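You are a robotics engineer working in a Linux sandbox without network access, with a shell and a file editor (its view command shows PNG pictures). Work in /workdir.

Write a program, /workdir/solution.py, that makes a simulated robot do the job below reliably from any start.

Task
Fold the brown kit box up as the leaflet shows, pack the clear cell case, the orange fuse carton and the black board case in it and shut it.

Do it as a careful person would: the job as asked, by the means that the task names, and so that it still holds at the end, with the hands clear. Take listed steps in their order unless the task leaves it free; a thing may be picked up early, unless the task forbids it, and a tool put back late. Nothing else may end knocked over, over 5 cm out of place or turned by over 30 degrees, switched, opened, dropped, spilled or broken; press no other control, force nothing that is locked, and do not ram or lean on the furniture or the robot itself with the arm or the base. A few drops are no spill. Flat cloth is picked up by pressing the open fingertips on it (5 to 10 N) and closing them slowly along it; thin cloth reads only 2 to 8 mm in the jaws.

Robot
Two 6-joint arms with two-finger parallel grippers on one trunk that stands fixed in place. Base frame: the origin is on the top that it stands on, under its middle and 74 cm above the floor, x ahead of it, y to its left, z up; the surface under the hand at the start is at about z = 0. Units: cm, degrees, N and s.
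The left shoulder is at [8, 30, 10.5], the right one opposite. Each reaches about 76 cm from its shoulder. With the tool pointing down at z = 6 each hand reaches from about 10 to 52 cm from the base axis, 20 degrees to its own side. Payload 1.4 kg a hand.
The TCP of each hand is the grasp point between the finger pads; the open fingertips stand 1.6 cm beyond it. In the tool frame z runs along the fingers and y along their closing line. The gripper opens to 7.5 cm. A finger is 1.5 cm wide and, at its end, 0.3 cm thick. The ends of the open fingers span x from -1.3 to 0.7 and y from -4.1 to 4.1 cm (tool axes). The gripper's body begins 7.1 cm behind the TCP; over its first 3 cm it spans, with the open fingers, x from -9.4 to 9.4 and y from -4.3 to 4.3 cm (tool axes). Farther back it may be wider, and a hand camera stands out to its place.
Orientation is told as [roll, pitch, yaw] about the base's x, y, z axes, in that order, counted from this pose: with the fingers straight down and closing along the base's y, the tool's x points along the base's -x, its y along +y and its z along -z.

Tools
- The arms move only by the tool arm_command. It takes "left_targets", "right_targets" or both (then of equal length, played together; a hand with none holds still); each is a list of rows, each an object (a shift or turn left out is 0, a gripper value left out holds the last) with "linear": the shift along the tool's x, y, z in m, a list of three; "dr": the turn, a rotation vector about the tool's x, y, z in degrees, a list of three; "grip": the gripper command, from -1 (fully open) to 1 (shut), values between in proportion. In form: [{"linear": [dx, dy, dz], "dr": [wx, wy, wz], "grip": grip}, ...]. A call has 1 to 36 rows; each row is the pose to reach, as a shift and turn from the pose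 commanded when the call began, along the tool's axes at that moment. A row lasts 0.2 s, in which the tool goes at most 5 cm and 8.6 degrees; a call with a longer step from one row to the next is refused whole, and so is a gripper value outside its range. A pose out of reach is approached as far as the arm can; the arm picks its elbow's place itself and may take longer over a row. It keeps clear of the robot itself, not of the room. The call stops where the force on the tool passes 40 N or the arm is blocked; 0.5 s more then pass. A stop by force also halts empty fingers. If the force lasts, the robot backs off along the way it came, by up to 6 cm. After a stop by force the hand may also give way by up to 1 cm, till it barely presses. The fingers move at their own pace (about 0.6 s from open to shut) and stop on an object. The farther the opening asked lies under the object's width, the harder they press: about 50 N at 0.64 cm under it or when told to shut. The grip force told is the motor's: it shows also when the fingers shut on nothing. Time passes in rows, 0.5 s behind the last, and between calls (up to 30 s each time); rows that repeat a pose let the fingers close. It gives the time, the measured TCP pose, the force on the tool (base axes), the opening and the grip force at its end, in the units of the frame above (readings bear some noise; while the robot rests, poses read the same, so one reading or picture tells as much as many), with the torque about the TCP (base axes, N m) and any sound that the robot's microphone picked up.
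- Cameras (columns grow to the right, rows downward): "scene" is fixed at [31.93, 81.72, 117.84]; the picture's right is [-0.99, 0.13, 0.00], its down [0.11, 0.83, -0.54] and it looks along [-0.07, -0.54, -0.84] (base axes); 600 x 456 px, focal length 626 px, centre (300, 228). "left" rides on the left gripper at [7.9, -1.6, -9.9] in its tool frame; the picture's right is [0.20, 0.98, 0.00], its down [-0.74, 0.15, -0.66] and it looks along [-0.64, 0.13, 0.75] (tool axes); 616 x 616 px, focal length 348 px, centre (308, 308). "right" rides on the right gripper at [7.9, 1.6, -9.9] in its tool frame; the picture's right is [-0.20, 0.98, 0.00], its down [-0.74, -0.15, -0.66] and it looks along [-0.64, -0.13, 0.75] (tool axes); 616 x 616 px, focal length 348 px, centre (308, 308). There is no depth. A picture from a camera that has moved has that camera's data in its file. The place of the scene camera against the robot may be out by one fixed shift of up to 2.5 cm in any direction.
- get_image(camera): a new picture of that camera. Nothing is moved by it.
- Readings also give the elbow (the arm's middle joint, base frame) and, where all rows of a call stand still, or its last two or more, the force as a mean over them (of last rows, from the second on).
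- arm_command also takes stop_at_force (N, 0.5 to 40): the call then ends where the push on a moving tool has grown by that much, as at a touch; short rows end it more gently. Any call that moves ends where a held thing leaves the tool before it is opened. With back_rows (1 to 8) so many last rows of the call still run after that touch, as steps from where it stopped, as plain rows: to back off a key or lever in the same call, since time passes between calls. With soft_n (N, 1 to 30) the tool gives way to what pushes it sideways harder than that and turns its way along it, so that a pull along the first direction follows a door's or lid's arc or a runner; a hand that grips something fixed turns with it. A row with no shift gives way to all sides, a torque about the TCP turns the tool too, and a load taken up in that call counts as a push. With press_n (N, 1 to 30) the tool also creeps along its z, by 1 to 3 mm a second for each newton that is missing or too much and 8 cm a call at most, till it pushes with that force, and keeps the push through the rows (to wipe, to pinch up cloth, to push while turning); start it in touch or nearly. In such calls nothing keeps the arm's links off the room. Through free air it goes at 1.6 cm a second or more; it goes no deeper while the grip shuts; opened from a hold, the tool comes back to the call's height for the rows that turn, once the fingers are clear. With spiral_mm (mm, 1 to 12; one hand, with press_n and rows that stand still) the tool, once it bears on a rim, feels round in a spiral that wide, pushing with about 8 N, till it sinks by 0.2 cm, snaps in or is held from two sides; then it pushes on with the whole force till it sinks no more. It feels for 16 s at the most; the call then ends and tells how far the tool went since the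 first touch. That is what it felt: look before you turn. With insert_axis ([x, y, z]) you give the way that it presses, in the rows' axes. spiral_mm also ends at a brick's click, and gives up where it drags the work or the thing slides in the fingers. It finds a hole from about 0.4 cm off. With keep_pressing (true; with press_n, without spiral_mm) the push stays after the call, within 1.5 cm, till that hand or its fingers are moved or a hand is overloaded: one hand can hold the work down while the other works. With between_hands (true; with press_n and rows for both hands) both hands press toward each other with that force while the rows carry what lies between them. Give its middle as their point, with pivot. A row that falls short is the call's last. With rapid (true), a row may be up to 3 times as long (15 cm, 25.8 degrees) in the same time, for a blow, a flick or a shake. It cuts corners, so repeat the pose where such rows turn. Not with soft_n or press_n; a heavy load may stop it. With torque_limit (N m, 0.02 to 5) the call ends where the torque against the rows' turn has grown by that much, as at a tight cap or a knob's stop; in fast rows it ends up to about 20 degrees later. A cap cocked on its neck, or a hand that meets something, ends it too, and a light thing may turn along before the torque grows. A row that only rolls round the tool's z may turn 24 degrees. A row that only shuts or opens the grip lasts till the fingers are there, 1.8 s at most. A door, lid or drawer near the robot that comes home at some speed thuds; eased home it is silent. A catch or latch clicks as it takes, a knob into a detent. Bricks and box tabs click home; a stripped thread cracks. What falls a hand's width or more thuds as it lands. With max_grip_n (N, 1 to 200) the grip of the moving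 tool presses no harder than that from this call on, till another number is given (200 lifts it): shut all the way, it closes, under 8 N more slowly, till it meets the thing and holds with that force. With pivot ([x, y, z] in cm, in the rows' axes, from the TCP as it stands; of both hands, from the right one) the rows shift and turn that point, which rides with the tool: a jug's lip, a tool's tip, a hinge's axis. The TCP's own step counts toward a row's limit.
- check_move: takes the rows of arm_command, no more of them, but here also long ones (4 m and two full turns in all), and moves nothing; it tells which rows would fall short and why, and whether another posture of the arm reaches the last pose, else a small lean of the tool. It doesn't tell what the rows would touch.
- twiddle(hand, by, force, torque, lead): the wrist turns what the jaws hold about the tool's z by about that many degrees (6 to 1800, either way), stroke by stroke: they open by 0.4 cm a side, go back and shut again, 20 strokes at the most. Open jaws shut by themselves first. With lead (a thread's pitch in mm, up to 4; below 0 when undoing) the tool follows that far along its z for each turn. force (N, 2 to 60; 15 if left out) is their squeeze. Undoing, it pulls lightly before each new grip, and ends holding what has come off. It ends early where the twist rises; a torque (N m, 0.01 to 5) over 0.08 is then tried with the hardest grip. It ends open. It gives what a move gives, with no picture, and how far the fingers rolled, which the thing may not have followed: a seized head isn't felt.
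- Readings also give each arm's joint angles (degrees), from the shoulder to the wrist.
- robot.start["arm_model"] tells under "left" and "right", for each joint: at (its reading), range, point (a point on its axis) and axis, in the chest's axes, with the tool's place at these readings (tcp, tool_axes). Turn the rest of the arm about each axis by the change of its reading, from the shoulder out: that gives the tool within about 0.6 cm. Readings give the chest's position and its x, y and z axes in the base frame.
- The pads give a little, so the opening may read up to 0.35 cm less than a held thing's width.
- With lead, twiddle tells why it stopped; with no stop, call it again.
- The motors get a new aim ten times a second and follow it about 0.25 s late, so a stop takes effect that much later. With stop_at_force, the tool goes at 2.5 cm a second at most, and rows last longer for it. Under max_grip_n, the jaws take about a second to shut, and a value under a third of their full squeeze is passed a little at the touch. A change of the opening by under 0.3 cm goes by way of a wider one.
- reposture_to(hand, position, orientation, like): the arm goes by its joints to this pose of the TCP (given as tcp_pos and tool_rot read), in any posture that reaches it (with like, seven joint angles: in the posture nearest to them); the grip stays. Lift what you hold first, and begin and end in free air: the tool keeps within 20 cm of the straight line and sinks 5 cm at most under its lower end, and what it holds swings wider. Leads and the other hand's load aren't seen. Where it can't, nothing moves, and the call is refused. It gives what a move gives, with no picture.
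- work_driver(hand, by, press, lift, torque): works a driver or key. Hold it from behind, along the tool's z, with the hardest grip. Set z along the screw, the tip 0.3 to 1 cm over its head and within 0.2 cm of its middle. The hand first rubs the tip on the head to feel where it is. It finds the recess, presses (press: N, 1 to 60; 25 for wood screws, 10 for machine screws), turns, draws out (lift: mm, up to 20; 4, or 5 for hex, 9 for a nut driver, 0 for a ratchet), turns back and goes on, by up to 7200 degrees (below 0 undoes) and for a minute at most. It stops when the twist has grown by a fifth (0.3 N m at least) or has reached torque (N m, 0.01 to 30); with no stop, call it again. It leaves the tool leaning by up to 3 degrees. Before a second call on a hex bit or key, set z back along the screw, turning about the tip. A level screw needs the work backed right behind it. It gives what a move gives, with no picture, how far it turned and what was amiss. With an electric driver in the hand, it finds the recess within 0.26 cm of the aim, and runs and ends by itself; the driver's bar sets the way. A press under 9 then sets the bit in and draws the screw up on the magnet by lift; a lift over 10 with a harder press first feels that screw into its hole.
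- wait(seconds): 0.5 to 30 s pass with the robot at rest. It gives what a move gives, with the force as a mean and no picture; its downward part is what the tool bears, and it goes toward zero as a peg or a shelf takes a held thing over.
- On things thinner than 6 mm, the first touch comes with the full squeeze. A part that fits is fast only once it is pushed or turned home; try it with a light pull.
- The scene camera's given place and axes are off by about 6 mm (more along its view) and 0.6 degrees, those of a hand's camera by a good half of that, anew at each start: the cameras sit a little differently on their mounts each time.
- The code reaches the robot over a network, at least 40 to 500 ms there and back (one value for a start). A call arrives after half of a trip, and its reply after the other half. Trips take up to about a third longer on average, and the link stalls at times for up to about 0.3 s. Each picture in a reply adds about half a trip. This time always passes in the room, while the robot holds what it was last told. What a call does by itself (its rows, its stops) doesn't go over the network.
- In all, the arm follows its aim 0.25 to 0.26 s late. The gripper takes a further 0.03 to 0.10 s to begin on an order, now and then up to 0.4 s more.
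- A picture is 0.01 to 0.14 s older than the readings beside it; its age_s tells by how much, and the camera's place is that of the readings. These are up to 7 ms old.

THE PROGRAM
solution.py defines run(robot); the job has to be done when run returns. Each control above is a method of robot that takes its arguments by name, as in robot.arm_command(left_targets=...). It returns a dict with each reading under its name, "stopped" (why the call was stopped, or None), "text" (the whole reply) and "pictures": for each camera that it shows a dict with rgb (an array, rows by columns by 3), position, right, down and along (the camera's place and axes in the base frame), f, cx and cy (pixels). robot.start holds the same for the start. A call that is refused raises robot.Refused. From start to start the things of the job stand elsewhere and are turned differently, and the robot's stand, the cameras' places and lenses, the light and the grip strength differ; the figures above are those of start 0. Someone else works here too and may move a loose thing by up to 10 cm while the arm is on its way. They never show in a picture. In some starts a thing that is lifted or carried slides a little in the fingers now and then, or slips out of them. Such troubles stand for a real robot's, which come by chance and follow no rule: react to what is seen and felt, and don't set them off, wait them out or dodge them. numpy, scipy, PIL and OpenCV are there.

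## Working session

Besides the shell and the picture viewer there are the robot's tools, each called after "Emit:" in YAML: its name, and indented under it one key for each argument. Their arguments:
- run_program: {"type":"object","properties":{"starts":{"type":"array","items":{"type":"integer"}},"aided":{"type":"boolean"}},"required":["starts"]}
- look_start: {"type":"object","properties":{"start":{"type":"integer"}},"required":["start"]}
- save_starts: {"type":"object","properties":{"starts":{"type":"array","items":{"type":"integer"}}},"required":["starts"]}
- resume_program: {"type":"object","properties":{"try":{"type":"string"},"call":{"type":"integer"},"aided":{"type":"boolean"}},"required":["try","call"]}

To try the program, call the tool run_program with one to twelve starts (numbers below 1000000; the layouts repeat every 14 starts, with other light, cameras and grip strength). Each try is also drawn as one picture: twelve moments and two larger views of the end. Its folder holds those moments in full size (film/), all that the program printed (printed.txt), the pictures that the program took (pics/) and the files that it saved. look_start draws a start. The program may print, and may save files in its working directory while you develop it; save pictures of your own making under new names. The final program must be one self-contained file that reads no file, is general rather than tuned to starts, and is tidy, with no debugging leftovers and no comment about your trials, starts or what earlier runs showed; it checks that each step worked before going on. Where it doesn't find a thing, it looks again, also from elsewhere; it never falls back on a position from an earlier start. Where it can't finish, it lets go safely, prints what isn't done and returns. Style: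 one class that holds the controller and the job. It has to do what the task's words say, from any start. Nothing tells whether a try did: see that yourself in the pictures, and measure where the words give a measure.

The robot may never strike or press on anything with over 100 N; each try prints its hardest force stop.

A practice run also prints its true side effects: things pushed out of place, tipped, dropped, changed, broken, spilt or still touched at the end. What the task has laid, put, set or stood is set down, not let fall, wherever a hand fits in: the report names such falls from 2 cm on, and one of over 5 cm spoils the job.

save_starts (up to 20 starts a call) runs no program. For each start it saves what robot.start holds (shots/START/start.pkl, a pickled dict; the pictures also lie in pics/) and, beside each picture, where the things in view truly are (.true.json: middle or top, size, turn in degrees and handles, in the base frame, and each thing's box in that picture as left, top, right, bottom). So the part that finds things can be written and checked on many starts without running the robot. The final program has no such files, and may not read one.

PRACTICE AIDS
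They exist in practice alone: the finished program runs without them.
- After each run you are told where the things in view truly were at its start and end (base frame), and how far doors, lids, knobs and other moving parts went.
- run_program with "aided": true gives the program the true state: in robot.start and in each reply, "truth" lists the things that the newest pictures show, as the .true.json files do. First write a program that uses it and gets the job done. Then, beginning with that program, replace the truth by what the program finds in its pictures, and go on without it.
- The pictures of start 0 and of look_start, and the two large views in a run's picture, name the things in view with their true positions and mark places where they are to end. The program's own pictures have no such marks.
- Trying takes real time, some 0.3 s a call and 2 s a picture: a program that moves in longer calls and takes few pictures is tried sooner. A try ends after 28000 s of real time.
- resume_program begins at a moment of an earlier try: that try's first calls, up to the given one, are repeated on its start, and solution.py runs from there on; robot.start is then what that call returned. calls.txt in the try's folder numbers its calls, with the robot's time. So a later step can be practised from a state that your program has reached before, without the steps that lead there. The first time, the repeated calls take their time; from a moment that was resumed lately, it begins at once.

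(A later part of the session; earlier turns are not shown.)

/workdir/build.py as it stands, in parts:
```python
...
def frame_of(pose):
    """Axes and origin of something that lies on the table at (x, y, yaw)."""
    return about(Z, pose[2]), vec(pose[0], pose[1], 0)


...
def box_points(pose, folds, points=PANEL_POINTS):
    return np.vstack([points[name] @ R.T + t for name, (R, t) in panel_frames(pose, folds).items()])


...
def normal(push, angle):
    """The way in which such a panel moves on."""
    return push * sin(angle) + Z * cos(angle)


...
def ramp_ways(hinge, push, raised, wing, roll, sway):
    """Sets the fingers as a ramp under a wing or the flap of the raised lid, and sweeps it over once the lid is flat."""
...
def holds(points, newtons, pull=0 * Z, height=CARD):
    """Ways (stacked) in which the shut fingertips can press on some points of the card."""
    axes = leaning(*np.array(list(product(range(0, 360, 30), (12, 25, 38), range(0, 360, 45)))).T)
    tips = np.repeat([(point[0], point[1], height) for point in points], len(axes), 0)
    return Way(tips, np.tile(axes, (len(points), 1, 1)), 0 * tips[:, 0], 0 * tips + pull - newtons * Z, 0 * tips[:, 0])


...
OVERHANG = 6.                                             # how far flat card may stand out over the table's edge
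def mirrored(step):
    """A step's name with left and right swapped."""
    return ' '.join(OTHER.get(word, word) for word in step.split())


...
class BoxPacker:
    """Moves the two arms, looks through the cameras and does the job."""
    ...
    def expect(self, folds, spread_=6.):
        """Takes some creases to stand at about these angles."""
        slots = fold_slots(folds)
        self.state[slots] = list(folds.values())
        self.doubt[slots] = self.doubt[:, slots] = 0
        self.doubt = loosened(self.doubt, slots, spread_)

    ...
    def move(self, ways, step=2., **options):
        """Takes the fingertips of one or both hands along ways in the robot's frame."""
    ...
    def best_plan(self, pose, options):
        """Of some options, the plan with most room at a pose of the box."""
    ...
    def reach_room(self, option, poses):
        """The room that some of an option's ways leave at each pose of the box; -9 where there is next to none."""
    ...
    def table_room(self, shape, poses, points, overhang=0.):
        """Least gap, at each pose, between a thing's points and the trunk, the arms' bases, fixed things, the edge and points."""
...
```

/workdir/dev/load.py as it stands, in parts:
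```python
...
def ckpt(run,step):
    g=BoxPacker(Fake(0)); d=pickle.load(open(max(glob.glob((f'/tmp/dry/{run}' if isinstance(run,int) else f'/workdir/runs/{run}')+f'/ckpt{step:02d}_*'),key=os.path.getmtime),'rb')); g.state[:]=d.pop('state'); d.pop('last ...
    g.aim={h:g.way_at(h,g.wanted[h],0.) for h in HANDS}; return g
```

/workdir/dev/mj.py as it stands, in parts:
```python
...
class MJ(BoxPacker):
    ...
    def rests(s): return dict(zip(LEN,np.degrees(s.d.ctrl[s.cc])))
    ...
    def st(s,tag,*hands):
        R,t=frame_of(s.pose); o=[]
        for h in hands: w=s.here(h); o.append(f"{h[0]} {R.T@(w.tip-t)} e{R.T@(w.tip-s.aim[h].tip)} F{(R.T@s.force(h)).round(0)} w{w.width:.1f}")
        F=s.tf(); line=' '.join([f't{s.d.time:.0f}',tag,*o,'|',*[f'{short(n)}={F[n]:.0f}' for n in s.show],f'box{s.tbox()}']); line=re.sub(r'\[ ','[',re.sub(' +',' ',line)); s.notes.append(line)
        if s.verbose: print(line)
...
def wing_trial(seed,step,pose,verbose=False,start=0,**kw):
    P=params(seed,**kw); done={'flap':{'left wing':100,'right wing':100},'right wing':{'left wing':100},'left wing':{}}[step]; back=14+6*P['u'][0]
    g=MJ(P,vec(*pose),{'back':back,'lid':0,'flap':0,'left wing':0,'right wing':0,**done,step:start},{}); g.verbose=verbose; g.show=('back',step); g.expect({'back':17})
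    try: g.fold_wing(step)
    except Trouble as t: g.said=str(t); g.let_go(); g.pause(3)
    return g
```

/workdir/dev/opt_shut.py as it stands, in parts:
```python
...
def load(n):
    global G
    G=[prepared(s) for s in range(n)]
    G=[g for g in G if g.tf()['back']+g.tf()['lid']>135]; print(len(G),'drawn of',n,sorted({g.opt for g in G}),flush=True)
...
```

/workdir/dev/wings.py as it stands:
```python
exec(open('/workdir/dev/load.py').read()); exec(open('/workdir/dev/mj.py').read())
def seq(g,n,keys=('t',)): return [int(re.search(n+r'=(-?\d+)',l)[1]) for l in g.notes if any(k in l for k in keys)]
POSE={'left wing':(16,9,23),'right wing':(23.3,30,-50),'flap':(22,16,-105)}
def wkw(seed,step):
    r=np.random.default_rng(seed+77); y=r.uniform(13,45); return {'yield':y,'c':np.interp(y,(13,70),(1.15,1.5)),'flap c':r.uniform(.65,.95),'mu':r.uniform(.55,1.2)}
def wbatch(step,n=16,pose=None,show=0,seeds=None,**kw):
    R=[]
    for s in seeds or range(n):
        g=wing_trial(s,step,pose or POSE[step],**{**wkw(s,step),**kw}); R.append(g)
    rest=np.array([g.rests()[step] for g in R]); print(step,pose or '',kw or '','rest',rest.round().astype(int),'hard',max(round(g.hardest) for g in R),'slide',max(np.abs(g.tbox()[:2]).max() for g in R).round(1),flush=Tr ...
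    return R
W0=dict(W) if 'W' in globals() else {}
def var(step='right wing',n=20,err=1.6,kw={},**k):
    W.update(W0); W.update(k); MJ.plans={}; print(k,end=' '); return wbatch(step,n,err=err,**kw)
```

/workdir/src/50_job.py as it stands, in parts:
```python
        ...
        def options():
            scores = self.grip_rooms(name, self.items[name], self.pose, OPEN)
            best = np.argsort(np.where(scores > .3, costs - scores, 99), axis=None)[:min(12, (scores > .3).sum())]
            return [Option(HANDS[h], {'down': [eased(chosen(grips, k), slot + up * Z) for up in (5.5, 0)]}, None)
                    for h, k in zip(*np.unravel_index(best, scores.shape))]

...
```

```bash
cd /workdir; cat > /tmp/w4.py <<'E'
exec(open('/workdir/dev/wings.py').read())
def mv(s,ways,*a,**k):
    BoxPacker.move(s,ways,*a,**k)
    if sys._getframe(1).f_code.co_name=='follow': s.st(f'  f{(frame_of(s.pose)[0].T@s.aim[list(ways)[0]].force)[1:]}',*ways)
MJ.move=mv
W.update(eval(sys.argv[3]) if len(sys.argv)>3 else {})
for s in eval(sys.argv[2]):
    g=wbatch(sys.argv[1],seeds=[s],err=1.6)[0]; print(round(g.P['mu'],2),round(g.P['c'],2),g.P['off'],g.P['box']); print(*[re.sub(r' w-?0.\d \| back=\d+| box.*','',l) for l in g.notes[10:]],sep='\n')
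E
OMP_NUM_THREADS=1 python3 /tmp/w4.py 'right wing' '(0,4)' | cut -c1-150
```

```text
right wing  {'err': 1.6} rest [56] hard 28 slide 0.2
0.71 1.3 {'left': array([ 0. , -0. ,  0.2]), 'right': array([ 0. , -0.2,  0.1])} [ 0.  -0.4 -0.2]
t20 f[3.3 1.3] r [19.4 -9.8 1.3] e[0.1 0.3 0. ] F[-0. -2. -2.] RW=50
t22 f[3.3 0.8] r [19.4 -9.7 1.4] e[0.1 -0.1 -0.3] F[-0. -3. -2.] RW=56
t23 f[4.3 0.2] r [19.5 -9.4 1.6] e[0.2 -0.1 -0.3] F[0. -4. -1.] RW=63
t24 f[5.3 -0.5] r [19.5 -8.9 1.9] e[0.2 0.2 -0.2] F[0. -5. -1.] RW=74
t25 f[5. -1.3] r [19.5 -9. 1.8] e[0.2 -0.1 -0.2] F[0. -5. 0.] RW=74
t27 f[5. -2.2] r [19.5 -8.7 1.9] e[0.2 -0.2 -0.2] F[0. -5. 1.] RW=80
t28 f[4.6 -3.4] r [19.5 -8.3 2. ] e[0.2 -0.3 -0. ] F[0. -5. 3.] RW=88
t29 f[4.2 -4.7] r [19.4 -8.1 1.4] e[0.1 -0.6 -0.4] F[0. -5. 4.] RW=93
t29 rise f6 r [19.4 -8.1 1.4] e[0.1 -0.6 -0.4] F[0. -5. 4.] RW=93
t31 f[2.8 -5.3] r [19.4 -8.3 0.5] e[0.1 -1.2 -0.8] F[0. -5. 4.] RW=92
t32 f[3.5 -6.6] r [19.5 -8.3 0.2] e[0.2 -1.2 -1. ] F[-0. -5. 4.] RW=92
t33 f[4. -7.5] r [19.5 -8.4 0. ] e[0.2 -1.3 -1.2] F[-0. -5. 4.] RW=92
t34 f[4.2 -8. ] r [19.5 -8.3 -0.1] e[0.2 -1.2 -1.3] F[-0. -5. 5.] RW=94
t34 sweep f9 r [19.5 -8.3 -0.1] e[0.2 -1.2 -1.3] F[-0. -5. 5.] RW=94
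t44 back r [19.3 -10.6 6.6] e[0. -0. -0.2] F[0. 0. 0.] RW=56
right wing  {'err': 1.6} rest [57] hard 27 slide 0.3
1.14 1.24 {'left': array([-0.2, -0.1,  0.5]), 'right': array([ 0.2, -0.6, -0. ])} [0.3 0.1 0.6]
t22 f[4.3 1.8] r [19.5 -10. 1.4] e[0.2 0. 0.2] F[1. -5. -1.] RW=45
t24 f[4.6 1.1] r [19.5 -9.4 1.9] e[0.2 0.1 0.2] F[0. -5. -1.] RW=62
t25 f[5.3 0.3] r [19.5 -8.6 2.3] e[0.2 0.7 0.4] F[0. -4. -1.] RW=79
t26 f[5.5 -0.5] r [19.5 -8.4 2.3] e[0.2 0.7 0.3] F[0. -5. 0.] RW=84
t28 f[4.7 -1.2] r [19.5 -8.8 2.2] e[0.2 0. 0.1] F[0. -5. 1.] RW=77
t29 f[4.6 -2.1] r [19.5 -8.5 2.3] e[0.2 0.1 0.2] F[0. -5. 2.] RW=84
t31 f[4.2 -3.1] r [19.5 -8.1 2.3] e[0.2 -0.1 0.3] F[1. -5. 4.] RW=92
t32 f[4.8 -3.5] r [19.5 -8.1 2.3] e[0.2 -0.1 0.3] F[0. -5. 4.] RW=92
t34 f[4.4 -4.9] r [19.5 -8.1 2.3] e[0.2 -0.5 0.6] F[1. -6. 7.] RW=94
t35 f[5.8 -6.5] r [19.5 -8.1 2.1] e[0.2 -0.5 0.4] F[0. -6. 8.] RW=94
t35 rise f9 r [19.5 -8.1 2.1] e[0.2 -0.5 0.4] F[0. -6. 8.] RW=94
t37 f[2.8 -5.3] r [19.4 -8.2 1.2] e[0.1 -1.1 -0.1] F[0. -4. 6.] RW=94
t38 f[4.2 -7.9] r [19.5 -8.2 0.9] e[0.2 -1.1 -0.3] F[0. -6. 8.] RW=94
t39 f[5.4 -10.1] r [19.5 -8.2 0.5] e[0.2 -1.1 -0.7] F[0. -7. 9.] RW=94
t41 f[6.1 -11.5] r [19.5 -8.2 0.3] e[0.2 -1.1 -1. ] F[-1. -10. 9.] RW=95
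t41 sweep f13 r [19.5 -8.2 0.3] e[0.2 -1.1 -1. ] F[-1. -10. 9.] RW=95
t51 back r [19.3 -10.6 6.5] e[0. -0. -0.2] F[0. 0. 0.] RW=57
```

```bash
cd /workdir; pkill -f opt_shut; tail -2 /tmp/opt.txt; cat > dev/opt_wing.py <<'E'
exec(open('/workdir/dev/wings.py').read())
import multiprocessing as mp
CASES=[('left wing',(16,9,23)),('right wing',(23.3,30,-50)),('left wing',(18,12,30)),('right wing',(23,22,-110))]
def setW(k): W.update(W0); W.update(lw=(k['l0'],k['l1'],k['l2']),ow=(k['o0'],k['o1'],k['o2']),p1=3,**{n:k[n] for n in('ld','s1','m1','n2','e')})
def job(a):
    seed,k=a; step,pose=CASES[seed%4]; setW(k)
    key=(step,tuple(vec(*pose).round()),None); p,(hinge,roll,sway)=BASE[seed%4]
    MJ.plans[key]=p._replace(stages=ramp_ways(hinge,-PANELS[step].outward,17,True,roll,sway))
    g=wing_trial(seed,step,pose,err=1.4,**wkw(seed,step)); r=g.rests()[step]; return np.clip((r-75)/18,0,1),r
mean=dict(l0=46,l1=28,l2=8,o0=1.7,o1=1.2,o2=.9,ld=8,s1=.6,m1=13,n2=5.5,e=52); sig=dict(l0=4,l1=4,l2=6,o0=.15,o1=.2,o2=.15,ld=7,s1=.15,m1=2,n2=1,e=7)
setW(mean); BASE=[]
for step,pose in CASES:
    wing_trial(0,step,pose); p=MJ.plans[(step,tuple(vec(*pose).round()),None)]; w=p.stages['down'][0]
    o=min(((PANELS[step].hinge+s*X,r,sw) for s in(1,2) for r in(-90,90) for sw in(-10,0,10)),key=lambda o:(lambda v:np.abs(v.tip-w.tip).sum()+np.abs(v.axes-w.axes).sum())(ramp_ways(o[0],-PANELS[step].outward,17,True,*o[1:])['down'][0]))
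    BASE.append((p,o)); print(step,pose,round(p.room,2),p.hand,o,p.holds[0].tip,flush=True)
if __name__=='__main__':
    names=list(sig); mean=np.array([mean[n] for n in names],float); sd=np.array(list(sig.values())); rng=np.random.default_rng(0); N=256
    with mp.Pool(2) as p:
        for gen in range(7):
            E=rng.normal(size=(N//2,len(names))); idx=np.tile(np.arange(N//2)+gen*N,2); E=np.vstack([E,-E])
            R=np.array(p.map(job,[(int(i),dict(zip(names,c))) for i,c in zip(idx,mean+sd*E)]))
            adv=R[:,0]-np.roll(R[:,0],N//2); grad=adv@E/N/(adv.std()+1e-9)
            print(gen,f'score {R[:,0].mean():.3f}',np.array([R[idx%4==c,0].mean() for c in range(4)]).round(2).tolist(),f'miss {(R[:,1]<30).mean():.2f}',{n:round(m,2) for n,m in zip(names,mean.tolist())},'t',(grad*np.sqrt(N/2)).round(1),flush=True); mean=mean+sd*np.clip(grad*3,-.8,.8)
E
OMP_NUM_THREADS=1 OPENBLAS_NUM_THREADS=1 nohup python3 dev/opt_wing.py > /tmp/optw.txt 2>&1 &
sleep 5; cat src/35_views.py
```

```text
1 score 0.806 ok 0.840 {'keep': 1.0, 'l1': 9.73, 'w1': 4.26, 'd': 4.02, 'r0': 2.62, 'r1': 2.74, 'r2': 2.71, 'r3': 2.31, 'a0': 149.31, 'a1': 169.79, 'f': 125.9, 'df': -2.18, 'down': 2.92, 'down2': 5.37, 'f0': 4.33, 'gain': 1.25} t [ 1.6  0.7 -0.7  2.2 -1.2  0.2 -1.4  1.2  0.   0.4  1.2  0.6 -0.5 -0.5  0.7  0.8]
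2 score 0.839 ok 0.869 {'keep': 1.05, 'l1': 10.49, 'w1': 4.21, 'd': 4.21, 'r0': 2.56, 'r1': 2.75, 'r2': 2.65, 'r3': 2.36, 'a0': 149.32, 'a1': 169.92, 'f': 127.21, 'df': -1.56, 'down': 2.81, 'down2': 5.23, 'f0': 4.48, 'gain': 1.3} t [-1.3  1.4 -0.6  1.5 -2.1 -0.8 -1.  -0.3  0.2 -1.3 -0.  -1.9 -0.1 -1.5 -1.3  2. ]
    # ------------------------------------------------------------ looking from chosen places
    def lookouts(self, hand, target, scatter):
        """Some views that a hand's camera could have of a point and round it, from free air."""
        last, count = self.last_views[hand], 3000
        azimuth, lean, roll, far = self.random.random((4, count))
        axes = leaning(360 * azimuth, 70 * lean, 360 * roll)
        cameras = target + self.random.normal(size=(count, 3)) * vec(scatter, scatter, 0)
        cameras -= axes @ unit(vec(-.35, .08 * SIDE[hand], .93)) * (17 + 38 * far[:, None] ** 2)
        tips = cameras - axes @ (last.mount.origin - TIP)
        q, reach = self.angles(hand, tips, axes)
        q = q[(within_limits(q) > 4) & (q[:, 2] > 25) & (reach > 1) & (tips[:, 2] > 6)][:250]
        q = q[self.free_room(hand, q, OPEN, self.obstacles()) > 3]
        nearest = np.argsort(np.abs((q - self.wanted[hand]) * SWING).max(1))[:8]
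        return [last._replace(q=angles, width=OPEN) for angles in np.vstack([q[nearest], q[:18]])]

    def look_from(self, view):
        self.travel(view.camera, self.way_at(view.camera, view.q, OPEN))
        return self.snap(view.camera)

    def doubt_left(self, view, interest):
        """How unsure some values would still be after a picture from a place."""
        eye = self.eye(view)
        outline = outline_of(eye, view.colours.shape[:2], self.pose, self.folds)
        outline = chosen(outline, (pick(self.robot_in(view), outline.pixels) == 0) & (self.ground_room(cast(eye, outline.pixels, 0)) > 1))
        if len(outline.points) < 25:
            return np.inf
        rates, noises = self.outline_rates(view, eye, outline, self.pose, self.folds), blur_of(eye, outline)
        return np.sum(interest @ corrected(self.doubt, rates, 0 * noises, noises * np.sqrt(1 + len(noises) / 25))[1] * interest)

    def study(self, hand, interest, target, scatter, count, guesses=()):
        """Takes pictures of the box till some values are sure enough. Tells whether it was seen; None if it wasn't looked for."""
        seen = None
        for _ in range(count):
            doubt = np.sum(interest @ self.doubt * interest)
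            if doubt < 1 and (seen or not guesses):
                break
            self.park(OTHER[hand])
            views = self.lookouts(hand, target, scatter)
            left = np.array([self.doubt_left(view, interest) for view in views] + [np.inf])
            if left.min() > (np.inf if guesses and not seen else .85 * doubt) or np.isinf(left.min()):
                break
            way_there = np.array([np.abs((view.q - self.wanted[hand]) * SWING).max() for view in views])
            view = self.look_from(views[np.argmin(np.log(np.maximum(left[:-1], .4)) + way_there / 400)])
            seen = bool(self.see_box(view, guesses) or seen)
        return seen

    def calibrate(self, hand, count=6):
        """Looks at the box from several places, till it is known where the hand's fingertips truly go on it."""
        random, origin = np.random.default_rng(1), frame_of(self.pose)[1]
        azimuth, lean, roll = random.random((3, 300))
        tips = BENCH * vec(1, self.mirror, 0) + random.normal(size=(300, 3)) * vec(7, 9, 0) + Z
        q, reach = self.angles(hand, tips, leaning(360 * azimuth, 30 * lean, 360 * roll))
        interest = np.zeros((12, 3, len(self.state)))
        for rates, k in zip(interest, np.flatnonzero((within_limits(q) > 0) & (reach > 0))):
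            rates[:, SLOTS[hand]][:, :21] = error_rates(hand, q[k], tips[k])[3:, :21]
            rates[:, SLOTS['pose']] = -np.c_[X, Y, np.radians(np.cross(Z, tips[k] - origin))]
        interest = interest.reshape(36, -1) / 6 / .14
        return self.study(hand, interest, box_points(self.pose, self.folds).mean(0), 6, count)

    def inspect(self, hand, guesses):
        """Finds out how some creases stand, of which the first guess is the likeliest."""
        self.expect(guesses[0], [14. if 'ear' in name and angle < 0 else 6. for name, angle in guesses[0].items()])
        self.loosen(vec(.4, .4, 1.5))
        crease = next(iter(guesses[0]))
        R, t = panel_frames(self.pose, self.folds)[crease]
        names = [name for name in guesses[0] if name == crease or name.endswith(('side', 'lid'))]
        interest = np.eye(len(self.state))[fold_slots(names)] / np.array([[5. if 'ear' in name else 2.2] for name in names])
        if self.study(hand, interest, R @ PANELS[crease].outline.mean(0) + t, 4, 2, guesses[1:]) is not True and len(guesses) > 1:
            self.find_box(guesses[1:])

    def confirm_box(self, hand):
        """Makes sure, from where a hand is, that the box has not been moved."""
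        before = self.pose
        missed = self.see_box(self.snap(hand)) is False and not self.see_box(self.snap('scene'))
        if missed or distance(self.pose, before) > 2.5:
            raise Trouble('the box is not where it was')

    def nearer_hand(self, point):
        return 'left' if point[1] > 0 else 'right'

    def views_round(self):
        """Pictures of the table: the scene camera's with the arms out of the way, then the hands' toward several sides."""
        self.park_both()
        yield self.snap('scene')
        for hand in HANDS[::self.mirror]:
            for turn in (0, 35, -35):
                q = vec(turn, -25, 85, 84, 90, 0)
                if self.free_room(hand, q[None], OPEN, self.obstacles())[0] > 2:
                    yield self.look_from(self.last_views[hand]._replace(q=q))
            yield self.snap('scene')
            self.park(hand)

    def find_box(self, guesses=()):
        """Searches for the box, first near where it was."""
        for view in self.views_round():
            middle = box_points(self.pose, self.folds).mean(0) * vec(1, 1, 0) + self.pose[2] * Z
            if self.search_box(view, middle, (12, 12, 45), guesses) or self.discover_box(view, guesses):
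                return
        raise Trouble('the box is nowhere to be seen')

    def note_items(self, views):
        """Takes the things' places from the pictures that show them best."""
        for name in ITEMS:
            share, pose = max((self.see_item(name, view) for view in views), key=lambda seen: seen[0])
            if share > .25 and name not in self.packed:
                self.items[name] = pose

    def watch_items(self):
        """Looks whether the things to pack still lie where they did, and clears away those that have come into the box's way."""
        view = self.snap('scene') if self.items else None
        for name, before in list(self.items.items()):
            share, pose = self.see_item(name, view)
            if share > .5 and np.linalg.norm((pose - before)[:2]) > 3:
                self.items[name] = pose
                if self.in_the_way(name) and not self.lies_in_box(name):
                    self.put_away(name)

    def find_item(self, name):
        """Searches for a thing with the scene camera, and then with the hands wherever that could not see the table."""
        self.park_both()
        view, places = self.snap('scene'), GROUND[::2, ::2].reshape(-1, 3)
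        places = places[(self.ground_room(places) > 2) & (np.hypot(places[:, 0] - 6, np.abs(places[:, 1]) - 30) < 56)]
        for _ in range(14):
            share, pose = self.see_item(name, view)
            if share > .3:
                self.items[name] = pose
                return
            bare = ndimage.binary_opening(~np.isin(self.on_ground(view, slabs(self.pose, self.folds)), (TABLE, )), iterations=2)
            places = places[self.cell(bare, places)]
            if not len(places):
                break
            target = places[self.random.integers(len(places))]
            hand = self.nearer_hand(target)
            self.park(OTHER[hand])
            views = self.lookouts(hand, target, 2)
            if views:
                view = self.look_from(max(views, key=lambda v: pick(1 - self.robot_in(v), project(self.eye(v), places)[0]).sum()))
        raise Trouble(f'the {name} is nowhere to be seen')

    def survey(self):
        """Finds the box, the table with what stands on it and the things to pack, and gets to know the nearer arm."""
        first = {camera: self.snap(camera, picture) for camera, picture in self.readings['pictures'].items()}
        found = self.discover_box(first['scene'])
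        self.remember(first['scene'])
        self.map_table()
        for view in self.views_round():
            found = (found and self.see_box(view)) or self.discover_box(view)
            self.remember(view)
            if found and self.map_table():
                break
        if not found:
            raise Trouble('the box is nowhere to be seen')
        hand = self.nearer_hand(self.pose)
        self.mirror = SIDE[hand]
        self.note_items(self.views)
        self.calibrate(hand)
        self.map_table()
        self.note_items(self.views)
        for name in ITEMS:
            if name not in self.items:
                self.find_item(name)
```

```bash
cd /workdir; grep -n "    def " src/30_eyes.py src/40_shift.py; sed -n '/def see_box/,/def see_item/p' src/30_eyes.py | head -120
```

```text
src/30_eyes.py:2:    def eye(self, view, state=None):
src/30_eyes.py:12:    def eye_rates(self, view, eye):
src/30_eyes.py:19:    def believe(self, state, doubt):
src/30_eyes.py:27:    def snap(self, camera, picture=None):
src/30_eyes.py:53:    def on_tool(self, view):
src/30_eyes.py:57:    def see_fingertips(self, view):
src/30_eyes.py:70:    def robot_in(self, view):
src/30_eyes.py:86:    def outline_rates(self, view, eye, outline, pose, folds):
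src/30_eyes.py:98:    def fit_box(self, view, start, doubt):
src/30_eyes.py:123:    def fit_guesses(self, view, pose, spread_, guesses):
src/30_eyes.py:133:    def accept(self, view, fit):
src/30_eyes.py:138:    def see_box(self, view, guesses=()):
src/30_eyes.py:149:    def search_box(self, view, middle, spans, guesses=()):
src/30_eyes.py:161:    def discover_box(self, view, guesses=()):
src/30_eyes.py:166:    def on_ground(self, view, solids=()):
src/30_eyes.py:174:    def remember(self, view):
src/30_eyes.py:179:    def find_leaflet(self):
src/30_eyes.py:184:        def votes(pose):
src/30_eyes.py:193:    def map_table(self):
src/30_eyes.py:208:        def straight(yaw):
src/30_eyes.py:223:    def cell(grid, points):
src/30_eyes.py:227:    def ground_room(self, points, overhang=0.):
src/30_eyes.py:234:    def see_item(self, name, view, floor=0.):
src/30_eyes.py:253:            def covered(pose):
src/30_eyes.py:257:            def score(pose):
src/40_shift.py:2:    def table_room(self, shape, poses, points, overhang=0.):
src/40_shift.py:12:    def grid_room(self, grid):
src/40_shift.py:18:        def least(gap, points):
src/40_shift.py:25:    def box_routes(self):
src/40_shift.py:38:    def box_route(self, goal):
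src/40_shift.py:49:    def box_grips(self):
src/40_shift.py:57:    def shift_box(self, goal, within):
src/40_shift.py:81:    def slide(self, hand, grip, poses):
src/40_shift.py:102:    def grip_rooms(self, name, pose, box_pose, width):
src/40_shift.py:111:    def carry_choices(self, name, goal, box_pose):
src/40_shift.py:122:    def carry_plan(self, name, goal, box_pose, tries=90):
src/40_shift.py:144:    def in_box(self, pose):
src/40_shift.py:149:    def lies_in_box(self, name):
src/40_shift.py:152:    def opening(self, name):
src/40_shift.py:156:    def confirm_item(self, name, hand):
src/40_shift.py:166:    def holds_item(self, name, hand):
src/40_shift.py:169:    def carry(self, name, goal, into_box=False):
src/40_shift.py:171:        def at(pose, height, width):
src/40_shift.py:174:        def goal_now():
src/40_shift.py:178:        def set_down(pose, floor, width):
src/40_shift.py:215:    def drag_plan(self, name):
src/40_shift.py:221:        def ease(pose):
src/40_shift.py:234:    def drag(self, name):
src/40_shift.py:251:    def in_the_way(self, name):
src/40_shift.py:254:    def parking(self, name):
    def see_box(self, view, guesses=()):
        """Corrects the box by a picture. Tells whether it lies about where it was believed to; None if too little shows."""
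        fit = self.fit_guesses(view, self.pose, vec(.05, .05, .1), guesses)
        if fit.wrong > .2 * fit.right + 3:
            moved = self.fit_guesses(view, self.pose, LOOSE, guesses)
            fit = moved if moved.right - moved.wrong > fit.right - fit.wrong + 15 else fit
        if fit.right >= 15 and fit.wrong < .5 * fit.right:
            self.accept(view, fit)
            return True
        return None if fit.wrong < 15 else False

    def search_box(self, view, middle, spans, guesses=()):
        """Searches a picture for the box, with its card's middle within some spans round a pose; tells whether it was found."""
        points = box_points((0, 0, 0), self.folds)[::3]
        offset, image = points[:, 0].mean(), cv2.blur(evidence(view, BROWN), (5, 5))
        poses = matches([(self.eye(view), image)], points - offset * X, np.ones(len(points)), middle, spans, (1.5, 1.5, 7.5), 4)
        fit = max((self.fit_guesses(view, pose - offset * heading(pose[2]), LOOSE, guesses) for pose in poses),
                  key=lambda f: f.right - f.wrong)
        found = fit.right >= 40 and fit.wrong < .2 * fit.right
        if found:
            self.accept(view, fit)
        return found

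    def discover_box(self, view, guesses=()):
        """The same in the whole picture."""
        brown = cv2.blur((self.on_ground(view) == BROWN).astype(np.float32), (22, 22)) * (GROUND[..., 0] < 48)
        return self.search_box(view, GROUND.reshape(-1, 3)[brown.argmax()], (10.5, 10.5, 180), guesses)

    def on_ground(self, view, solids=()):
        """The sorts of a picture's pixels, laid out on the table's plane, but for what some solids hide."""
        eye = self.eye(view)
        pixels, depths = project(eye, GROUND)
        sorts = view.sorts * (1 - cover(np.zeros_like(view.sorts), eye, solids))
        return pick(sorts, pixels) * (depths > 4) * (np.linalg.norm(GROUND - eye.origin, axis=-1) < 2.8 * eye.origin[2])

    # ------------------------------------------------------------ the table and what stands on it
    def remember(self, view):
        """Keeps a picture for the map of the table, with the box's card counted as table."""
        near = cv2.dilate(cover(np.zeros_like(view.sorts), self.eye(view), slabs(self.pose, self.folds)), np.ones((21, 21)))
        self.views.append(view._replace(colours=None, sorts=np.where(near & (view.sorts == BROWN), TABLE, view.sorts)))

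    def find_leaflet(self):
        """The pose of the leaflet's foot, or None."""
        points, weights = leaflet_marks()
        sights = [(self.eye(view), evidence(view, [PAPER, BROWN]) + (view.sorts == BROWN)) for view in self.views]

        def votes(pose):
            R, t = frame_of(pose)
            return np.clip(sum(pick(image, project(eye, points @ R.T + t)[0]) for eye, image in sights), -2, 2) * weights

        poses = matches(sights, points[::3], weights[::3], (46, 0, -90), (20, 40, 64), (2, 2.5, 8), 8)
        pose = max((climb(lambda p: np.minimum(votes(p), 4 * votes(p)).sum(), pose, vec(1.5, 1.5, 4), 4) for pose in poses),
                   key=lambda found: found[0])[1]
        return pose if min(np.mean(votes(pose)[weights == s] > 0) for s in (1, -1)) > .35 else None

    def map_table(self):
        """Finds the table, the leaflet, the wall behind it and whatever else stands along that wall."""
        pose = self.find_leaflet()
        if pose is None:
            return False
        R, foot = frame_of(pose)
        solid = np.array(list(product((-.55, .55), (-.05, 1.05), (0, 1.05)))) * LEAFLET @ R.T + foot
        seen = np.array([self.on_ground(view, [solid]) for view in self.views])
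        parts = ndimage.label(ndimage.binary_opening((seen == TABLE).any(0), iterations=2))[0]
        free = (parts > 0) & (np.bincount(parts.ravel())[parts] > 200) & ((GROUND - foot) @ R[:, 1] < LEAFLET[1] + 6)
        taken = (seen != HIDDEN).any(0) & ~free
        inside = cv2.fillConvexPoly(np.zeros(free.shape, np.uint8), cv2.convexHull(cv2.findNonZero(free.astype(np.uint8))), 1)
        self.table = ndimage.distance_transform_edt(inside) - ndimage.distance_transform_edt(1 - inside)
        edge = GROUND[free & (self.table < 3) & ndimage.binary_dilation(taken)]

        def straight(yaw):
            return sum(np.sum(np.histogram(edge @ heading(a), np.arange(-120, 120, 1.5))[0] ** 2) for a in (yaw, yaw + 90))

        yaw = max(pose[2] + np.arange(-14, 15), key=straight)
        along, back = heading(yaw), heading(yaw + 90)
        depth = max(np.percentile((GROUND[free] - foot) @ back, 99.8), LEAFLET[1])
        self.blocks = [block(foot + R[:, 1] * LEAFLET[1] / 2, pose[2], LEAFLET, LEAFLET_SLOPE),
                       block(foot + back * (depth + 50), yaw, (300, 100, 100))]
        spots = np.arange(-60., 61)
        taken = np.mean([self.cell(taken, foot + spots[:, None] * along + d * back) for d in range(3, 11)], 0) > .6
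        for run in ndimage.find_objects(ndimage.label(ndimage.binary_opening(taken, iterations=4))[0]):
            self.blocks.append(block(foot + spots[run].mean() * along + 8 * back, yaw, (np.ptp(spots[run]) + 4, 26, 13)))
        return True

    @staticmethod
    def cell(grid, points):
        """The values of a map of the table at some points."""
        return pick(grid, (points - GROUND[0, 0])[..., 1::-1])

    def ground_room(self, points, overhang=0.):
        """How far points are from the fixed things and from standing out too far over the table's edge."""
        gap = self.cell(self.table + 99, points) - 99 + overhang
        for normals, offsets in self.blocks:
            gap = np.minimum(gap, (points @ normals.T - offsets).max(-1))
        return gap

    def see_item(self, name, view, floor=0.):
```

```bash
cd /workdir; sed -n '/def confirm_item/,$p' src/40_shift.py; sed -n '/def lies_in_box/,/^$/p;/def in_box/,/^$/p' src/40_shift.py;  sed -n '/def see_item/,/^$/p' src/30_eyes.py
```

```text
    def confirm_item(self, name, hand):
        """Corrects a thing's place from where a hand is, and tells by how much."""
        before = self.items[name]
        share, pose = self.see_item(name, self.snap(hand), CARD * self.lies_in_box(name))
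        if share < .35:
            del self.items[name]
            raise Trouble(f'the {name} is not where it was')
        self.items[name] = vec(pose[0], pose[1], before[2] + wrap(2 * (pose[2] - before[2])) / 2)
        return distance(self.items[name], before)

    def holds_item(self, name, hand):
        return abs(self.readings[hand + '_gripper_width'] + .15 - ITEMS[name].size[1]) < .7

    def carry(self, name, goal, into_box=False):
        """Picks a thing up, sets it down at a goal (one in the box frame, if it is to go into the box) and looks at it there."""
        def at(pose, height, width):
            return placed([grip._replace(tip=grip.tip + height * Z, width=width)], pose)[0]

        def goal_now():
            R, t = frame_of(self.pose)
            return R @ goal + t + self.pose[2] * Z if into_box else goal

        def set_down(pose, floor, width):
            self.move({hand: [at(pose, floor + 1, 0)] * 2})
            self.move({hand: [at(pose, floor, 0)]}, .3)
            self.move({hand: [at(pose, floor, width)] * 2 + [at(pose, 5.5, width)]})
            self.items[name] = pose

        for _ in range(4):
            plan = self.carry_plan(name, goal_now(), self.pose)
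            if plan is None:
                raise Trouble(f'no hand can carry the {name}')
            _, hand, grip, poses, heights = plan
            self.calibrate(hand)
            self.make_way(hand, eased(riding(grip, poses), heights[:, None] * Z))
            width = self.opening(name)
            self.travel(hand, at(self.items[name], 5.5, width))
            if self.confirm_item(name, hand) < 3:
                break
        poses[0], planned = self.items.pop(name), goal_now()
        self.move({hand: [at(poses[0], height, width) for height in (5, 1, .4, 0)]})
        self.move({hand: [at(poses[0], 0, 0)] * 2}, max_grip_n=25)
        if not self.holds_item(name, hand):
            raise Trouble(f'the jaws have not got the {name}')
        ways = [at(pose, height, 0) for pose, height in zip(poses, heights)]
        self.move({hand: ways}, 2.5)
        if not self.holds_item(name, hand):
            raise Trouble(f'the {name} has slipped from the jaws')
        if into_box and (self.see_box(self.snap(hand)) is False or distance(goal_now(), planned) > 2.5):
            self.move({hand: ways[::-1]}, 2.5)
            set_down(poses[0], 0, width)
            raise Trouble('the box is not where it was')
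        end = goal_now()
        end[2] = poses[-1, 2] + wrap(2 * (end[2] - poses[-1, 2])) / 2
        self.move({hand: [at(end, heights[-1], 0), at(end, min(heights[-1], 5), 0)]})
        set_down(end, CARD * into_box, ITEMS[name].size[1] + (.8 if into_box else 3))
        self.move({hand: [at(end, 5.5, OPEN)] * 2})
        self.confirm_item(name, hand)

    def drag_plan(self, name):
        """The hand, its way of pressing on a thing and the poses that take that to where it is easier to grip, or None."""
        start, shape = self.items[name], item_points(name, (0, 0, 0))
        taken = np.vstack([self.obstacles(name), box_points(self.pose, self.folds)]) * vec(1, 1, 0)
        presses, needed = holds([0 * Z], 5, height=ITEMS[name].size[2]), min(self.table_room(shape, start[None], taken)[0] - .3, 1)

        def ease(pose):
            return np.mean([np.sort(self.grip_rooms(name, pose + turn * Z, self.pose, OPEN).max(0))[-8:].clip(-2) for turn in (-12, 12)])

        ways = [glide([start, start + far * heading(azimuth)]) for far in (5, 9, 14) for azimuth in range(0, 360, 24)]
        ways = [(ease(poses[-1]) - len(poses) / 50, poses) for poses in ways if self.table_room(shape, poses, taken).min() > needed]
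        for _, poses in sorted(ways, key=lambda way: -way[0]):
            rooms = np.min([[self.rate(hand, all_placed(rows, pose), self.obstacles(name))[0] for hand in HANDS]
                            for rows in (presses, eased(presses, HOVER)) for pose in poses[[0, len(poses) // 2, -1]]], 0)
            if rooms.max() > .3:
                h, k = np.unravel_index((np.minimum(rooms, 2) - 1.5 * presses.axes[:, 2, 2]).argmax(), rooms.shape)
                return HANDS[h], chosen(presses, k), poses
        return None

    def drag(self, name):
        """Draws a thing that no grip can take away over the table, by the fingertips on its top."""
        plan = self.drag_plan(name)
        if plan is None:
            raise Trouble(f'the {name} is out of reach')
        hand, press, poses = plan
        self.calibrate(hand)
        self.make_way(hand, riding(press, poses))
        self.travel(hand, placed([eased(press, HOVER)], poses[0])[0])
        if self.confirm_item(name, hand) < 2:
            poses += np.linspace(1, 0, len(poses))[:, None] * (self.items.pop(name) - poses[0])
            self.move({hand: placed([eased(press, Z), eased(press), press], poses[0])}, .4)
            self.move({hand: dragging([placed([press], pose)[0] for pose in poses], poses[-1] - poses[0])}, .8)
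            self.rise(hand, 6)
            self.items[name] = poses[-1]
            self.confirm_item(name, hand)

    def in_the_way(self, name):
        return np.linalg.norm((self.items[name] - BENCH * vec(1, self.mirror, 0))[:2]) < BENCH_RADIUS

    def parking(self, name):
        """A place out of the box's way to which a thing can be carried, or None."""
        spots = GROUND[::2, ::2].reshape(-1, 3)
        taken = np.vstack([self.obstacles(name), box_points(self.pose, self.folds)[::3]]) * vec(1, 1, 0)
        room = self.table_room(Z[None], spots, taken)
        away = np.linalg.norm(spots - BENCH * vec(1, self.mirror, 0), axis=1) - BENCH_RADIUS
        from_base = spots - vec(6, 0, 0) - 30 * np.sign(spots[:, 1:2]) * Y
        radius = np.linalg.norm(from_base, axis=1)
        scores = np.minimum(away, 12) + np.minimum(room, 11) + 6 * (spots[:, 1] * self.mirror > 0) - np.abs(radius - 32) / 4
        scores[(away < 3) | (spots[:, 0] < 10) | (room < 7) | (radius < 17) | (radius > 48)] = -np.inf
        for _ in range(25):
            k = scores.argmax()
            if np.isinf(scores[k]):
                break
            goal = spots[k] + np.degrees(np.arctan2(from_base[k, 1], from_base[k, 0])) * Z
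            plan = self.carry_plan(name, goal, self.pose, 30)
            if plan and plan.room > .6:
                return goal
            scores[np.linalg.norm(spots - spots[k], axis=1) < 5] = -np.inf
        return None

    def in_box(self, pose):
        """A pose in the box frame."""
        R, t = frame_of(self.pose)
        return R.T @ (pose * vec(1, 1, 0) - t) + wrap(2 * (pose[2] - self.pose[2])) / 2 * Z

    def lies_in_box(self, name):
        return (np.abs(self.in_box(self.items[name])[:2]) < (6.4, 9.15)).all()

    def see_item(self, name, view, floor=0.):
        """The pose of a thing in a picture and the share of it that shows there; a share of 0 where it doesn't."""
        item, eye, best = ITEMS[name], self.eye(view), (0., None)
        solid = np.array(list(product((-.5, .5), (-.5, .5), (0, 1)))) * item.seen + floor * Z
        weights, own = evidence(view, item.sort, .4), view.sorts == item.sort
        weights[(view.sorts == BROWN) & ndimage.binary_dilation(own, iterations=3)] = .4
        parts, count = ndimage.label(cv2.morphologyEx(own.astype(np.uint8), cv2.MORPH_CLOSE, np.ones((5, 5))))
        sizes = np.bincount(parts[own], minlength=count + 1)
        for part in np.argsort(-sizes)[:4]:
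            if not part or sizes[part] < 25:
                continue
            middle = np.argwhere(parts == part).mean(0)[::-1]
            place = cast(eye, middle[None], solid[-1, 2])[0]
            scale = eye.lens[0] / project(eye, place)[1]
            if sizes[part] < 4 * scale ** 2 or self.ground_room(place * vec(1, 1, 0), -2) < -1:
                continue
            low, high = np.maximum(middle - 8 * scale, 0).astype(int), (middle + 8 * scale).astype(int)
            window, near = np.s_[low[1]:high[1], low[0]:high[0]], eye._replace(lens=eye.lens - np.r_[0, low])
```

```bash
cd /workdir; cat /tmp/optw.txt; grep -v "^ *t[0-9]" runs/077_start0/log.txt | tail -60 | cut -c1-220; cat runs/077_start0/printed.txt | tail -20
```

```text
left wing (16, 9, 23) 1.52 left (array([19.3,  8.7,  0.1]), -90, 10) [19.3 -2.3  0.3]
right wing (23.3, 30, -50) 1.68 right (array([19.3, -8.7,  0.1]), 90, 0) [19.3 -0.2  0.3]
left wing (18, 12, 30) -0.78 left (array([18.3,  8.7,  0.1]), -90, 10) [18.3 -2.3  0.3]
Traceback (most recent call last):
  File "/workdir/dev/opt_wing.py", line 13, in <module>
    wing_trial(0,step,pose); p=MJ.plans[(step,tuple(vec(*pose).round()),None)]; w=p.stages['down'][0]
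    ~~~~~~~~~~^^^^^^^^^^^^^
  File "<string>", line 118, in wing_trial
  File "/workdir/build.py", line 2333, in fold_wing
    hand, stages, (hold,) = self.take(step, press=False)
                            ~~~~~~~~~^^^^^^^^^^^^^^^^^^^
  File "/workdir/build.py", line 2214, in take
    holder, hold = OTHER[plan.hand], plan.holds[0]
                   ~~~~~^^^^^^^^^^^
KeyError: None
#895 t1595 LET GO Trouble('the box is nowhere to be seen')
#900 t1600   search scene False [18.2  0.4 15.4] err [ 0.2 -0.1  0.4]
#900 t1600   search scene False [18.2  0.4 15.4] err [ 0.2 -0.1  0.4]
#903 t1603   search left False [18.2  0.4 15.4] err [ 0.2 -0.1  0.4]
#903 t1603   search left False [18.2  0.4 15.4] err [ 0.2 -0.1  0.4]
#906 t1607   search left False [18.2  0.4 15.4] err [ 0.2 -0.1  0.4]
#906 t1607   search left False [18.2  0.4 15.4] err [ 0.2 -0.1  0.4]
#909 t1612   search left False [18.2  0.4 15.4] err [ 0.2 -0.1  0.4]
#909 t1612   search left False [18.2  0.4 15.4] err [ 0.2 -0.1  0.4]
#910 t1612   search scene False [18.2  0.4 15.4] err [ 0.2 -0.1  0.4]
#910 t1612   search scene False [18.2  0.4 15.4] err [ 0.2 -0.1  0.4]
#914 t1618   search right False [18.2  0.4 15.4] err [ 0.2 -0.1  0.4]
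#914 t1618   search right False [18.2  0.4 15.4] err [ 0.2 -0.1  0.4]
#917 t1622   search right False [18.2  0.4 15.4] err [ 0.2 -0.1  0.4]
#917 t1622   search right False [18.2  0.4 15.4] err [ 0.2 -0.1  0.4]
#920 t1628   search right False [18.2  0.4 15.4] err [ 0.2 -0.1  0.4]
#920 t1628   search right False [18.2  0.4 15.4] err [ 0.2 -0.1  0.4]
#921 t1628   search scene False [18.2  0.4 15.4] err [ 0.2 -0.1  0.4]
#921 t1628   search scene False [18.2  0.4 15.4] err [ 0.2 -0.1  0.4]
#922 t1631 LET GO Trouble('the box is nowhere to be seen')
#927 t1636   search scene False [18.2  0.4 15.4] err [ 0.2 -0.1  0.4]
#927 t1636   search scene False [18.2  0.4 15.4] err [ 0.2 -0.1  0.4]
#930 t1639   search left False [18.2  0.4 15.4] err [ 0.2 -0.1  0.4]
#930 t1639   search left False [18.2  0.4 15.4] err [ 0.2 -0.1  0.4]
#933 t1643   search left False [18.2  0.4 15.4] err [ 0.2 -0.1  0.4]
#933 t1643   search left False [18.2  0.4 15.4] err [ 0.2 -0.1  0.4]
#936 t1648   search left False [18.2  0.4 15.4] err [ 0.2 -0.1  0.4]
#936 t1648   search left False [18.2  0.4 15.4] err [ 0.2 -0.1  0.4]
#937 t1648   search scene False [18.2  0.4 15.4] err [ 0.2 -0.1  0.4]
#937 t1648   search scene False [18.2  0.4 15.4] err [ 0.2 -0.1  0.4]
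#941 t1654   search right False [18.2  0.4 15.4] err [ 0.2 -0.1  0.4]
#941 t1654   search right False [18.2  0.4 15.4] err [ 0.2 -0.1  0.4]
#944 t1658   search right False [18.2  0.4 15.4] err [ 0.2 -0.1  0.4]
#944 t1658   search right False [18.2  0.4 15.4] err [ 0.2 -0.1  0.4]
#947 t1664   search right False [18.2  0.4 15.4] err [ 0.2 -0.1  0.4]
#947 t1664   search right False [18.2  0.4 15.4] err [ 0.2 -0.1  0.4]
#948 t1664   search scene False [18.2  0.4 15.4] err [ 0.2 -0.1  0.4]
#948 t1664   search scene False [18.2  0.4 15.4] err [ 0.2 -0.1  0.4]
#949 t1667 LET GO Trouble('the box is nowhere to be seen')
#954 t1672   search scene False [18.2  0.4 15.4] err [ 0.2 -0.1  0.4]
#954 t1672   search scene False [18.2  0.4 15.4] err [ 0.2 -0.1  0.4]
#957 t1675   search left False [18.2  0.4 15.4] err [ 0.2 -0.1  0.4]
#957 t1675   search left False [18.2  0.4 15.4] err [ 0.2 -0.1  0.4]
#960 t1679   search left False [18.2  0.4 15.4] err [ 0.2 -0.1  0.4]
#960 t1679   search left False [18.2  0.4 15.4] err [ 0.2 -0.1  0.4]
#963 t1685   search left False [18.2  0.4 15.4] err [ 0.2 -0.1  0.4]
#963 t1685   search left False [18.2  0.4 15.4] err [ 0.2 -0.1  0.4]
#964 t1685   search scene False [18.2  0.4 15.4] err [ 0.2 -0.1  0.4]
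#964 t1685   search scene False [18.2  0.4 15.4] err [ 0.2 -0.1  0.4]
#968 t1691   search right False [18.2  0.4 15.4] err [ 0.2 -0.1  0.4]
#968 t1691   search right False [18.2  0.4 15.4] err [ 0.2 -0.1  0.4]
#971 t1695   search right False [18.2  0.4 15.4] err [ 0.2 -0.1  0.4]
#971 t1695   search right False [18.2  0.4 15.4] err [ 0.2 -0.1  0.4]
#974 t1700   search right False [18.2  0.4 15.4] err [ 0.2 -0.1  0.4]
#974 t1700   search right False [18.2  0.4 15.4] err [ 0.2 -0.1  0.4]
#975 t1700   search scene False [18.2  0.4 15.4] err [ 0.2 -0.1  0.4]
#975 t1700   search scene False [18.2  0.4 15.4] err [ 0.2 -0.1  0.4]
#976 t1704 LET GO Trouble('the box is nowhere to be seen')
#980 t1709 LET GO Trouble('it did not succeed in 6 tries')
#984 t1714 END cpu110 pics193 
clear cell case: the clear cell case is not where it was
black board case: the black board case has slipped from the jaws
black board case: the box is nowhere to be seen
black board case: the box is nowhere to be seen
black board case: the box is nowhere to be seen
black board case: the box is nowhere to be seen
black board case: the box is nowhere to be seen
black board case: the box is nowhere to be seen
Not done: the step "black board case" and those after it, because it did not succeed in 6 tries.
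```

```bash
cd /workdir; cat > dev/roommap.py <<'E'
exec(open('/workdir/dev/load.py').read())
import multiprocessing as mp
def prep(step,run='077_start5'):
    g=ckpt(run,{'left wing':13,'right wing':14,'flap':15,'shut':20}[step]); g.items={}; g.expect({'back':17} if step!='shut' else {})
    if step.endswith('wing'): g.expect({step:0,mirrored(step):100})
    return g
def one(p): return G.best_plan(p,OPT).room
def roommap(step,top=160,run='077_start5'):
    global G,OPT
    G=prep(step,run); OPT=G.options(step)
    poses=np.array(list(product(np.arange(14,36,2.),np.arange(-30,34,3.),np.arange(-180,180,10.))))
    card=box_points((0,0,0),G.folds)[::2]; poses=poses[G.table_room(card,poses,np.zeros((0,3)),OVERHANG)>1.2]
    r=np.max([G.reach_room(o,poses) for o in OPT],0); idx=np.flatnonzero(r>1.); n=len(idx); idx=np.random.default_rng(0).permutation(idx)[:top]
    with mp.Pool(2) as p: R=np.array(p.map(one,list(poses[idx])))
    print(step,len(poses),'poses; worker ok',n,'; full ok share',(R>.8).mean().round(2),'→',round(n*(R>.8).mean()))
    good=np.c_[poses[idx],R][R>.8]; print(*[f'({x:.0f},{y:.0f},{a:.0f}:{r:.1f})' for x,y,a,r in good[np.lexsort((good[:,1],good[:,2]))]],flush=True)
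if __name__=='__main__':
    for step in sys.argv[1:]: t=time.time(); roommap(step); print(time.time()-t)
E
OMP_NUM_THREADS=1 OPENBLAS_NUM_THREADS=1 python3 dev/roommap.py 'left wing' flap
```

```text
left wing 2427 poses; worker ok 734 ; full ok share 0.39 → 284
(30,9,-170:1.0) (30,12,-160:1.5) (32,15,-160:1.3) (30,15,-150:2.0) (30,9,-140:1.7) (32,9,-140:1.9) (30,12,-140:1.8) (34,12,-140:2.0) (32,15,-140:2.0) (34,18,-140:1.0) (32,12,-130:1.4) (30,12,-130:1.9) (28,18,-130:1.1) (16,9,-30:1.6) (14,12,-30:1.7) (16,12,-30:1.6) (18,12,-20:1.6) (20,15,-20:1.4) (16,9,-10:1.6) (18,15,-10:1.6) (14,-6,0:1.7) (14,3,0:1.6) (18,12,0:1.6) (14,-3,10:1.7) (14,0,10:1.5) (14,6,10:1.7) (18,9,10:1.6) (18,12,10:1.6) (18,-21,20:1.9) (18,-18,20:1.6) (20,-18,20:1.3) (16,-15,20:1.9) (16,-9,20:1.7) (16,-6,20:1.7) (14,0,20:1.7) (14,9,20:1.5) (22,-21,30:1.3) (20,-21,30:1.7) (20,-18,30:1.8) (18,-15,30:1.7) (16,0,30:1.7) (24,-27,40:1.2) (22,-21,40:1.7) (22,-18,40:1.7) (16,-15,40:1.7) (18,-3,40:1.7) (22,0,40:1.7) (26,-27,50:1.0) (24,-27,50:1.7) (22,-21,50:1.7) (22,-18,50:1.7) (20,-15,50:1.6) (14,-12,50:1.5) (20,-9,50:1.3) (24,-27,60:1.2) (22,-18,60:1.2) (18,-12,60:1.1) (20,-12,60:1.4) (20,-9,60:0.9) (30,-24,90:1.2) (34,12,150:1.3) (32,3,170:1.3)
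9.88111424446106
flap 2613 poses; worker ok 820 ; full ok share 0.8 → 656
(32,18,-130:1.1) (34,24,-130:1.2) (32,24,-130:0.8) (34,33,-130:0.9) (30,9,-120:0.8) (32,9,-120:1.1) (26,15,-120:1.4) (34,18,-120:1.5) (30,21,-120:1.4) (32,21,-120:1.5) (34,27,-120:1.5) (30,30,-120:1.4) (26,12,-110:1.0) (24,15,-110:1.0) (28,15,-110:1.1) (26,21,-110:1.4) (24,21,-110:1.4) (28,27,-110:1.5) (30,27,-110:1.6) (26,27,-110:1.3) (28,30,-110:1.4) (18,12,-100:1.1) (26,12,-100:1.7) (24,15,-100:1.1) (26,18,-100:1.7) (32,18,-100:1.1) (32,21,-100:1.9) (22,21,-100:1.6) (22,24,-100:1.7) (32,24,-100:1.9) (28,24,-100:1.7) (26,24,-100:1.7) (24,27,-100:1.6) (32,33,-100:1.7) (22,9,-90:1.3) (22,12,-90:1.3) (24,15,-90:1.7) (22,18,-90:1.3) (22,24,-90:1.7) (28,27,-90:1.0) (32,27,-90:0.9) (30,30,-90:0.9) (22,30,-90:1.5) (26,30,-90:1.6) (26,33,-90:1.9) (30,33,-90:1.1) (14,12,-80:1.4) (26,15,-80:1.5) (28,30,-80:0.9) (28,33,-80:0.9) (20,9,-70:1.4) (18,12,-70:1.6) (24,21,-70:1.3) (16,15,-60:1.5) (22,15,-60:1.4) (20,18,-60:1.4) (14,9,-50:1.5) (16,12,-50:1.5) (14,-12,50:1.7) (16,-9,50:1.8) (20,-18,60:1.9) (22,-18,60:1.7) (18,-15,60:1.9) (16,-15,60:1.9) (22,-12,60:1.8) (16,-9,60:1.9) (14,-9,60:1.8) (18,-6,60:1.9) (26,-3,60:1.3) (16,6,60:1.0) (24,-21,70:1.7) (20,-15,70:1.9) (24,-12,70:1.8) (18,-12,70:1.8) (20,-9,70:1.9) (20,-3,70:1.9) (26,-3,70:1.5) (26,0,70:0.8) (18,3,70:1.2) (22,-27,80:1.0) (28,-24,80:1.6) (28,-21,80:1.6) (20,-15,80:1.9) (20,-12,80:1.9) (16,-12,80:1.9) (28,-12,80:1.8) (14,-12,80:1.9) (16,-9,80:1.9) (22,-9,80:1.9) (24,-6,80:1.9) (22,-3,80:1.6) (18,-3,80:1.9) (20,0,80:1.3) (30,-24,90:1.6) (26,-21,90:1.7) (22,-15,90:1.4) (30,-15,90:1.5) (26,-9,90:1.3) (20,-9,90:1.3) (24,-6,90:1.3) (22,-30,100:1.7) (28,-27,100:1.7) (24,-27,100:1.7) (30,-27,100:1.9) (22,-27,100:1.7) (30,-18,100:1.6) (32,-18,100:1.6) (26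,-15,100:1.3) (20,-12,100:1.4) (18,-12,100:1.4) (24,-12,100:1.4) (28,-30,110:1.7) (28,-27,110:1.7) (30,-27,110:1.7) (28,-24,110:1.7) (32,-24,110:1.7) (26,-21,110:1.7) (32,-21,110:1.7) (32,-15,110:1.7) (26,-12,110:1.3) (24,-9,110:1.4) (28,-30,120:1.1) (32,-21,120:1.7) (32,-18,120:1.6) (28,-15,120:1.7) (28,-9,120:1.2) (34,-15,130:1.6) (34,-9,140:1.7)
15.413968086242676
```

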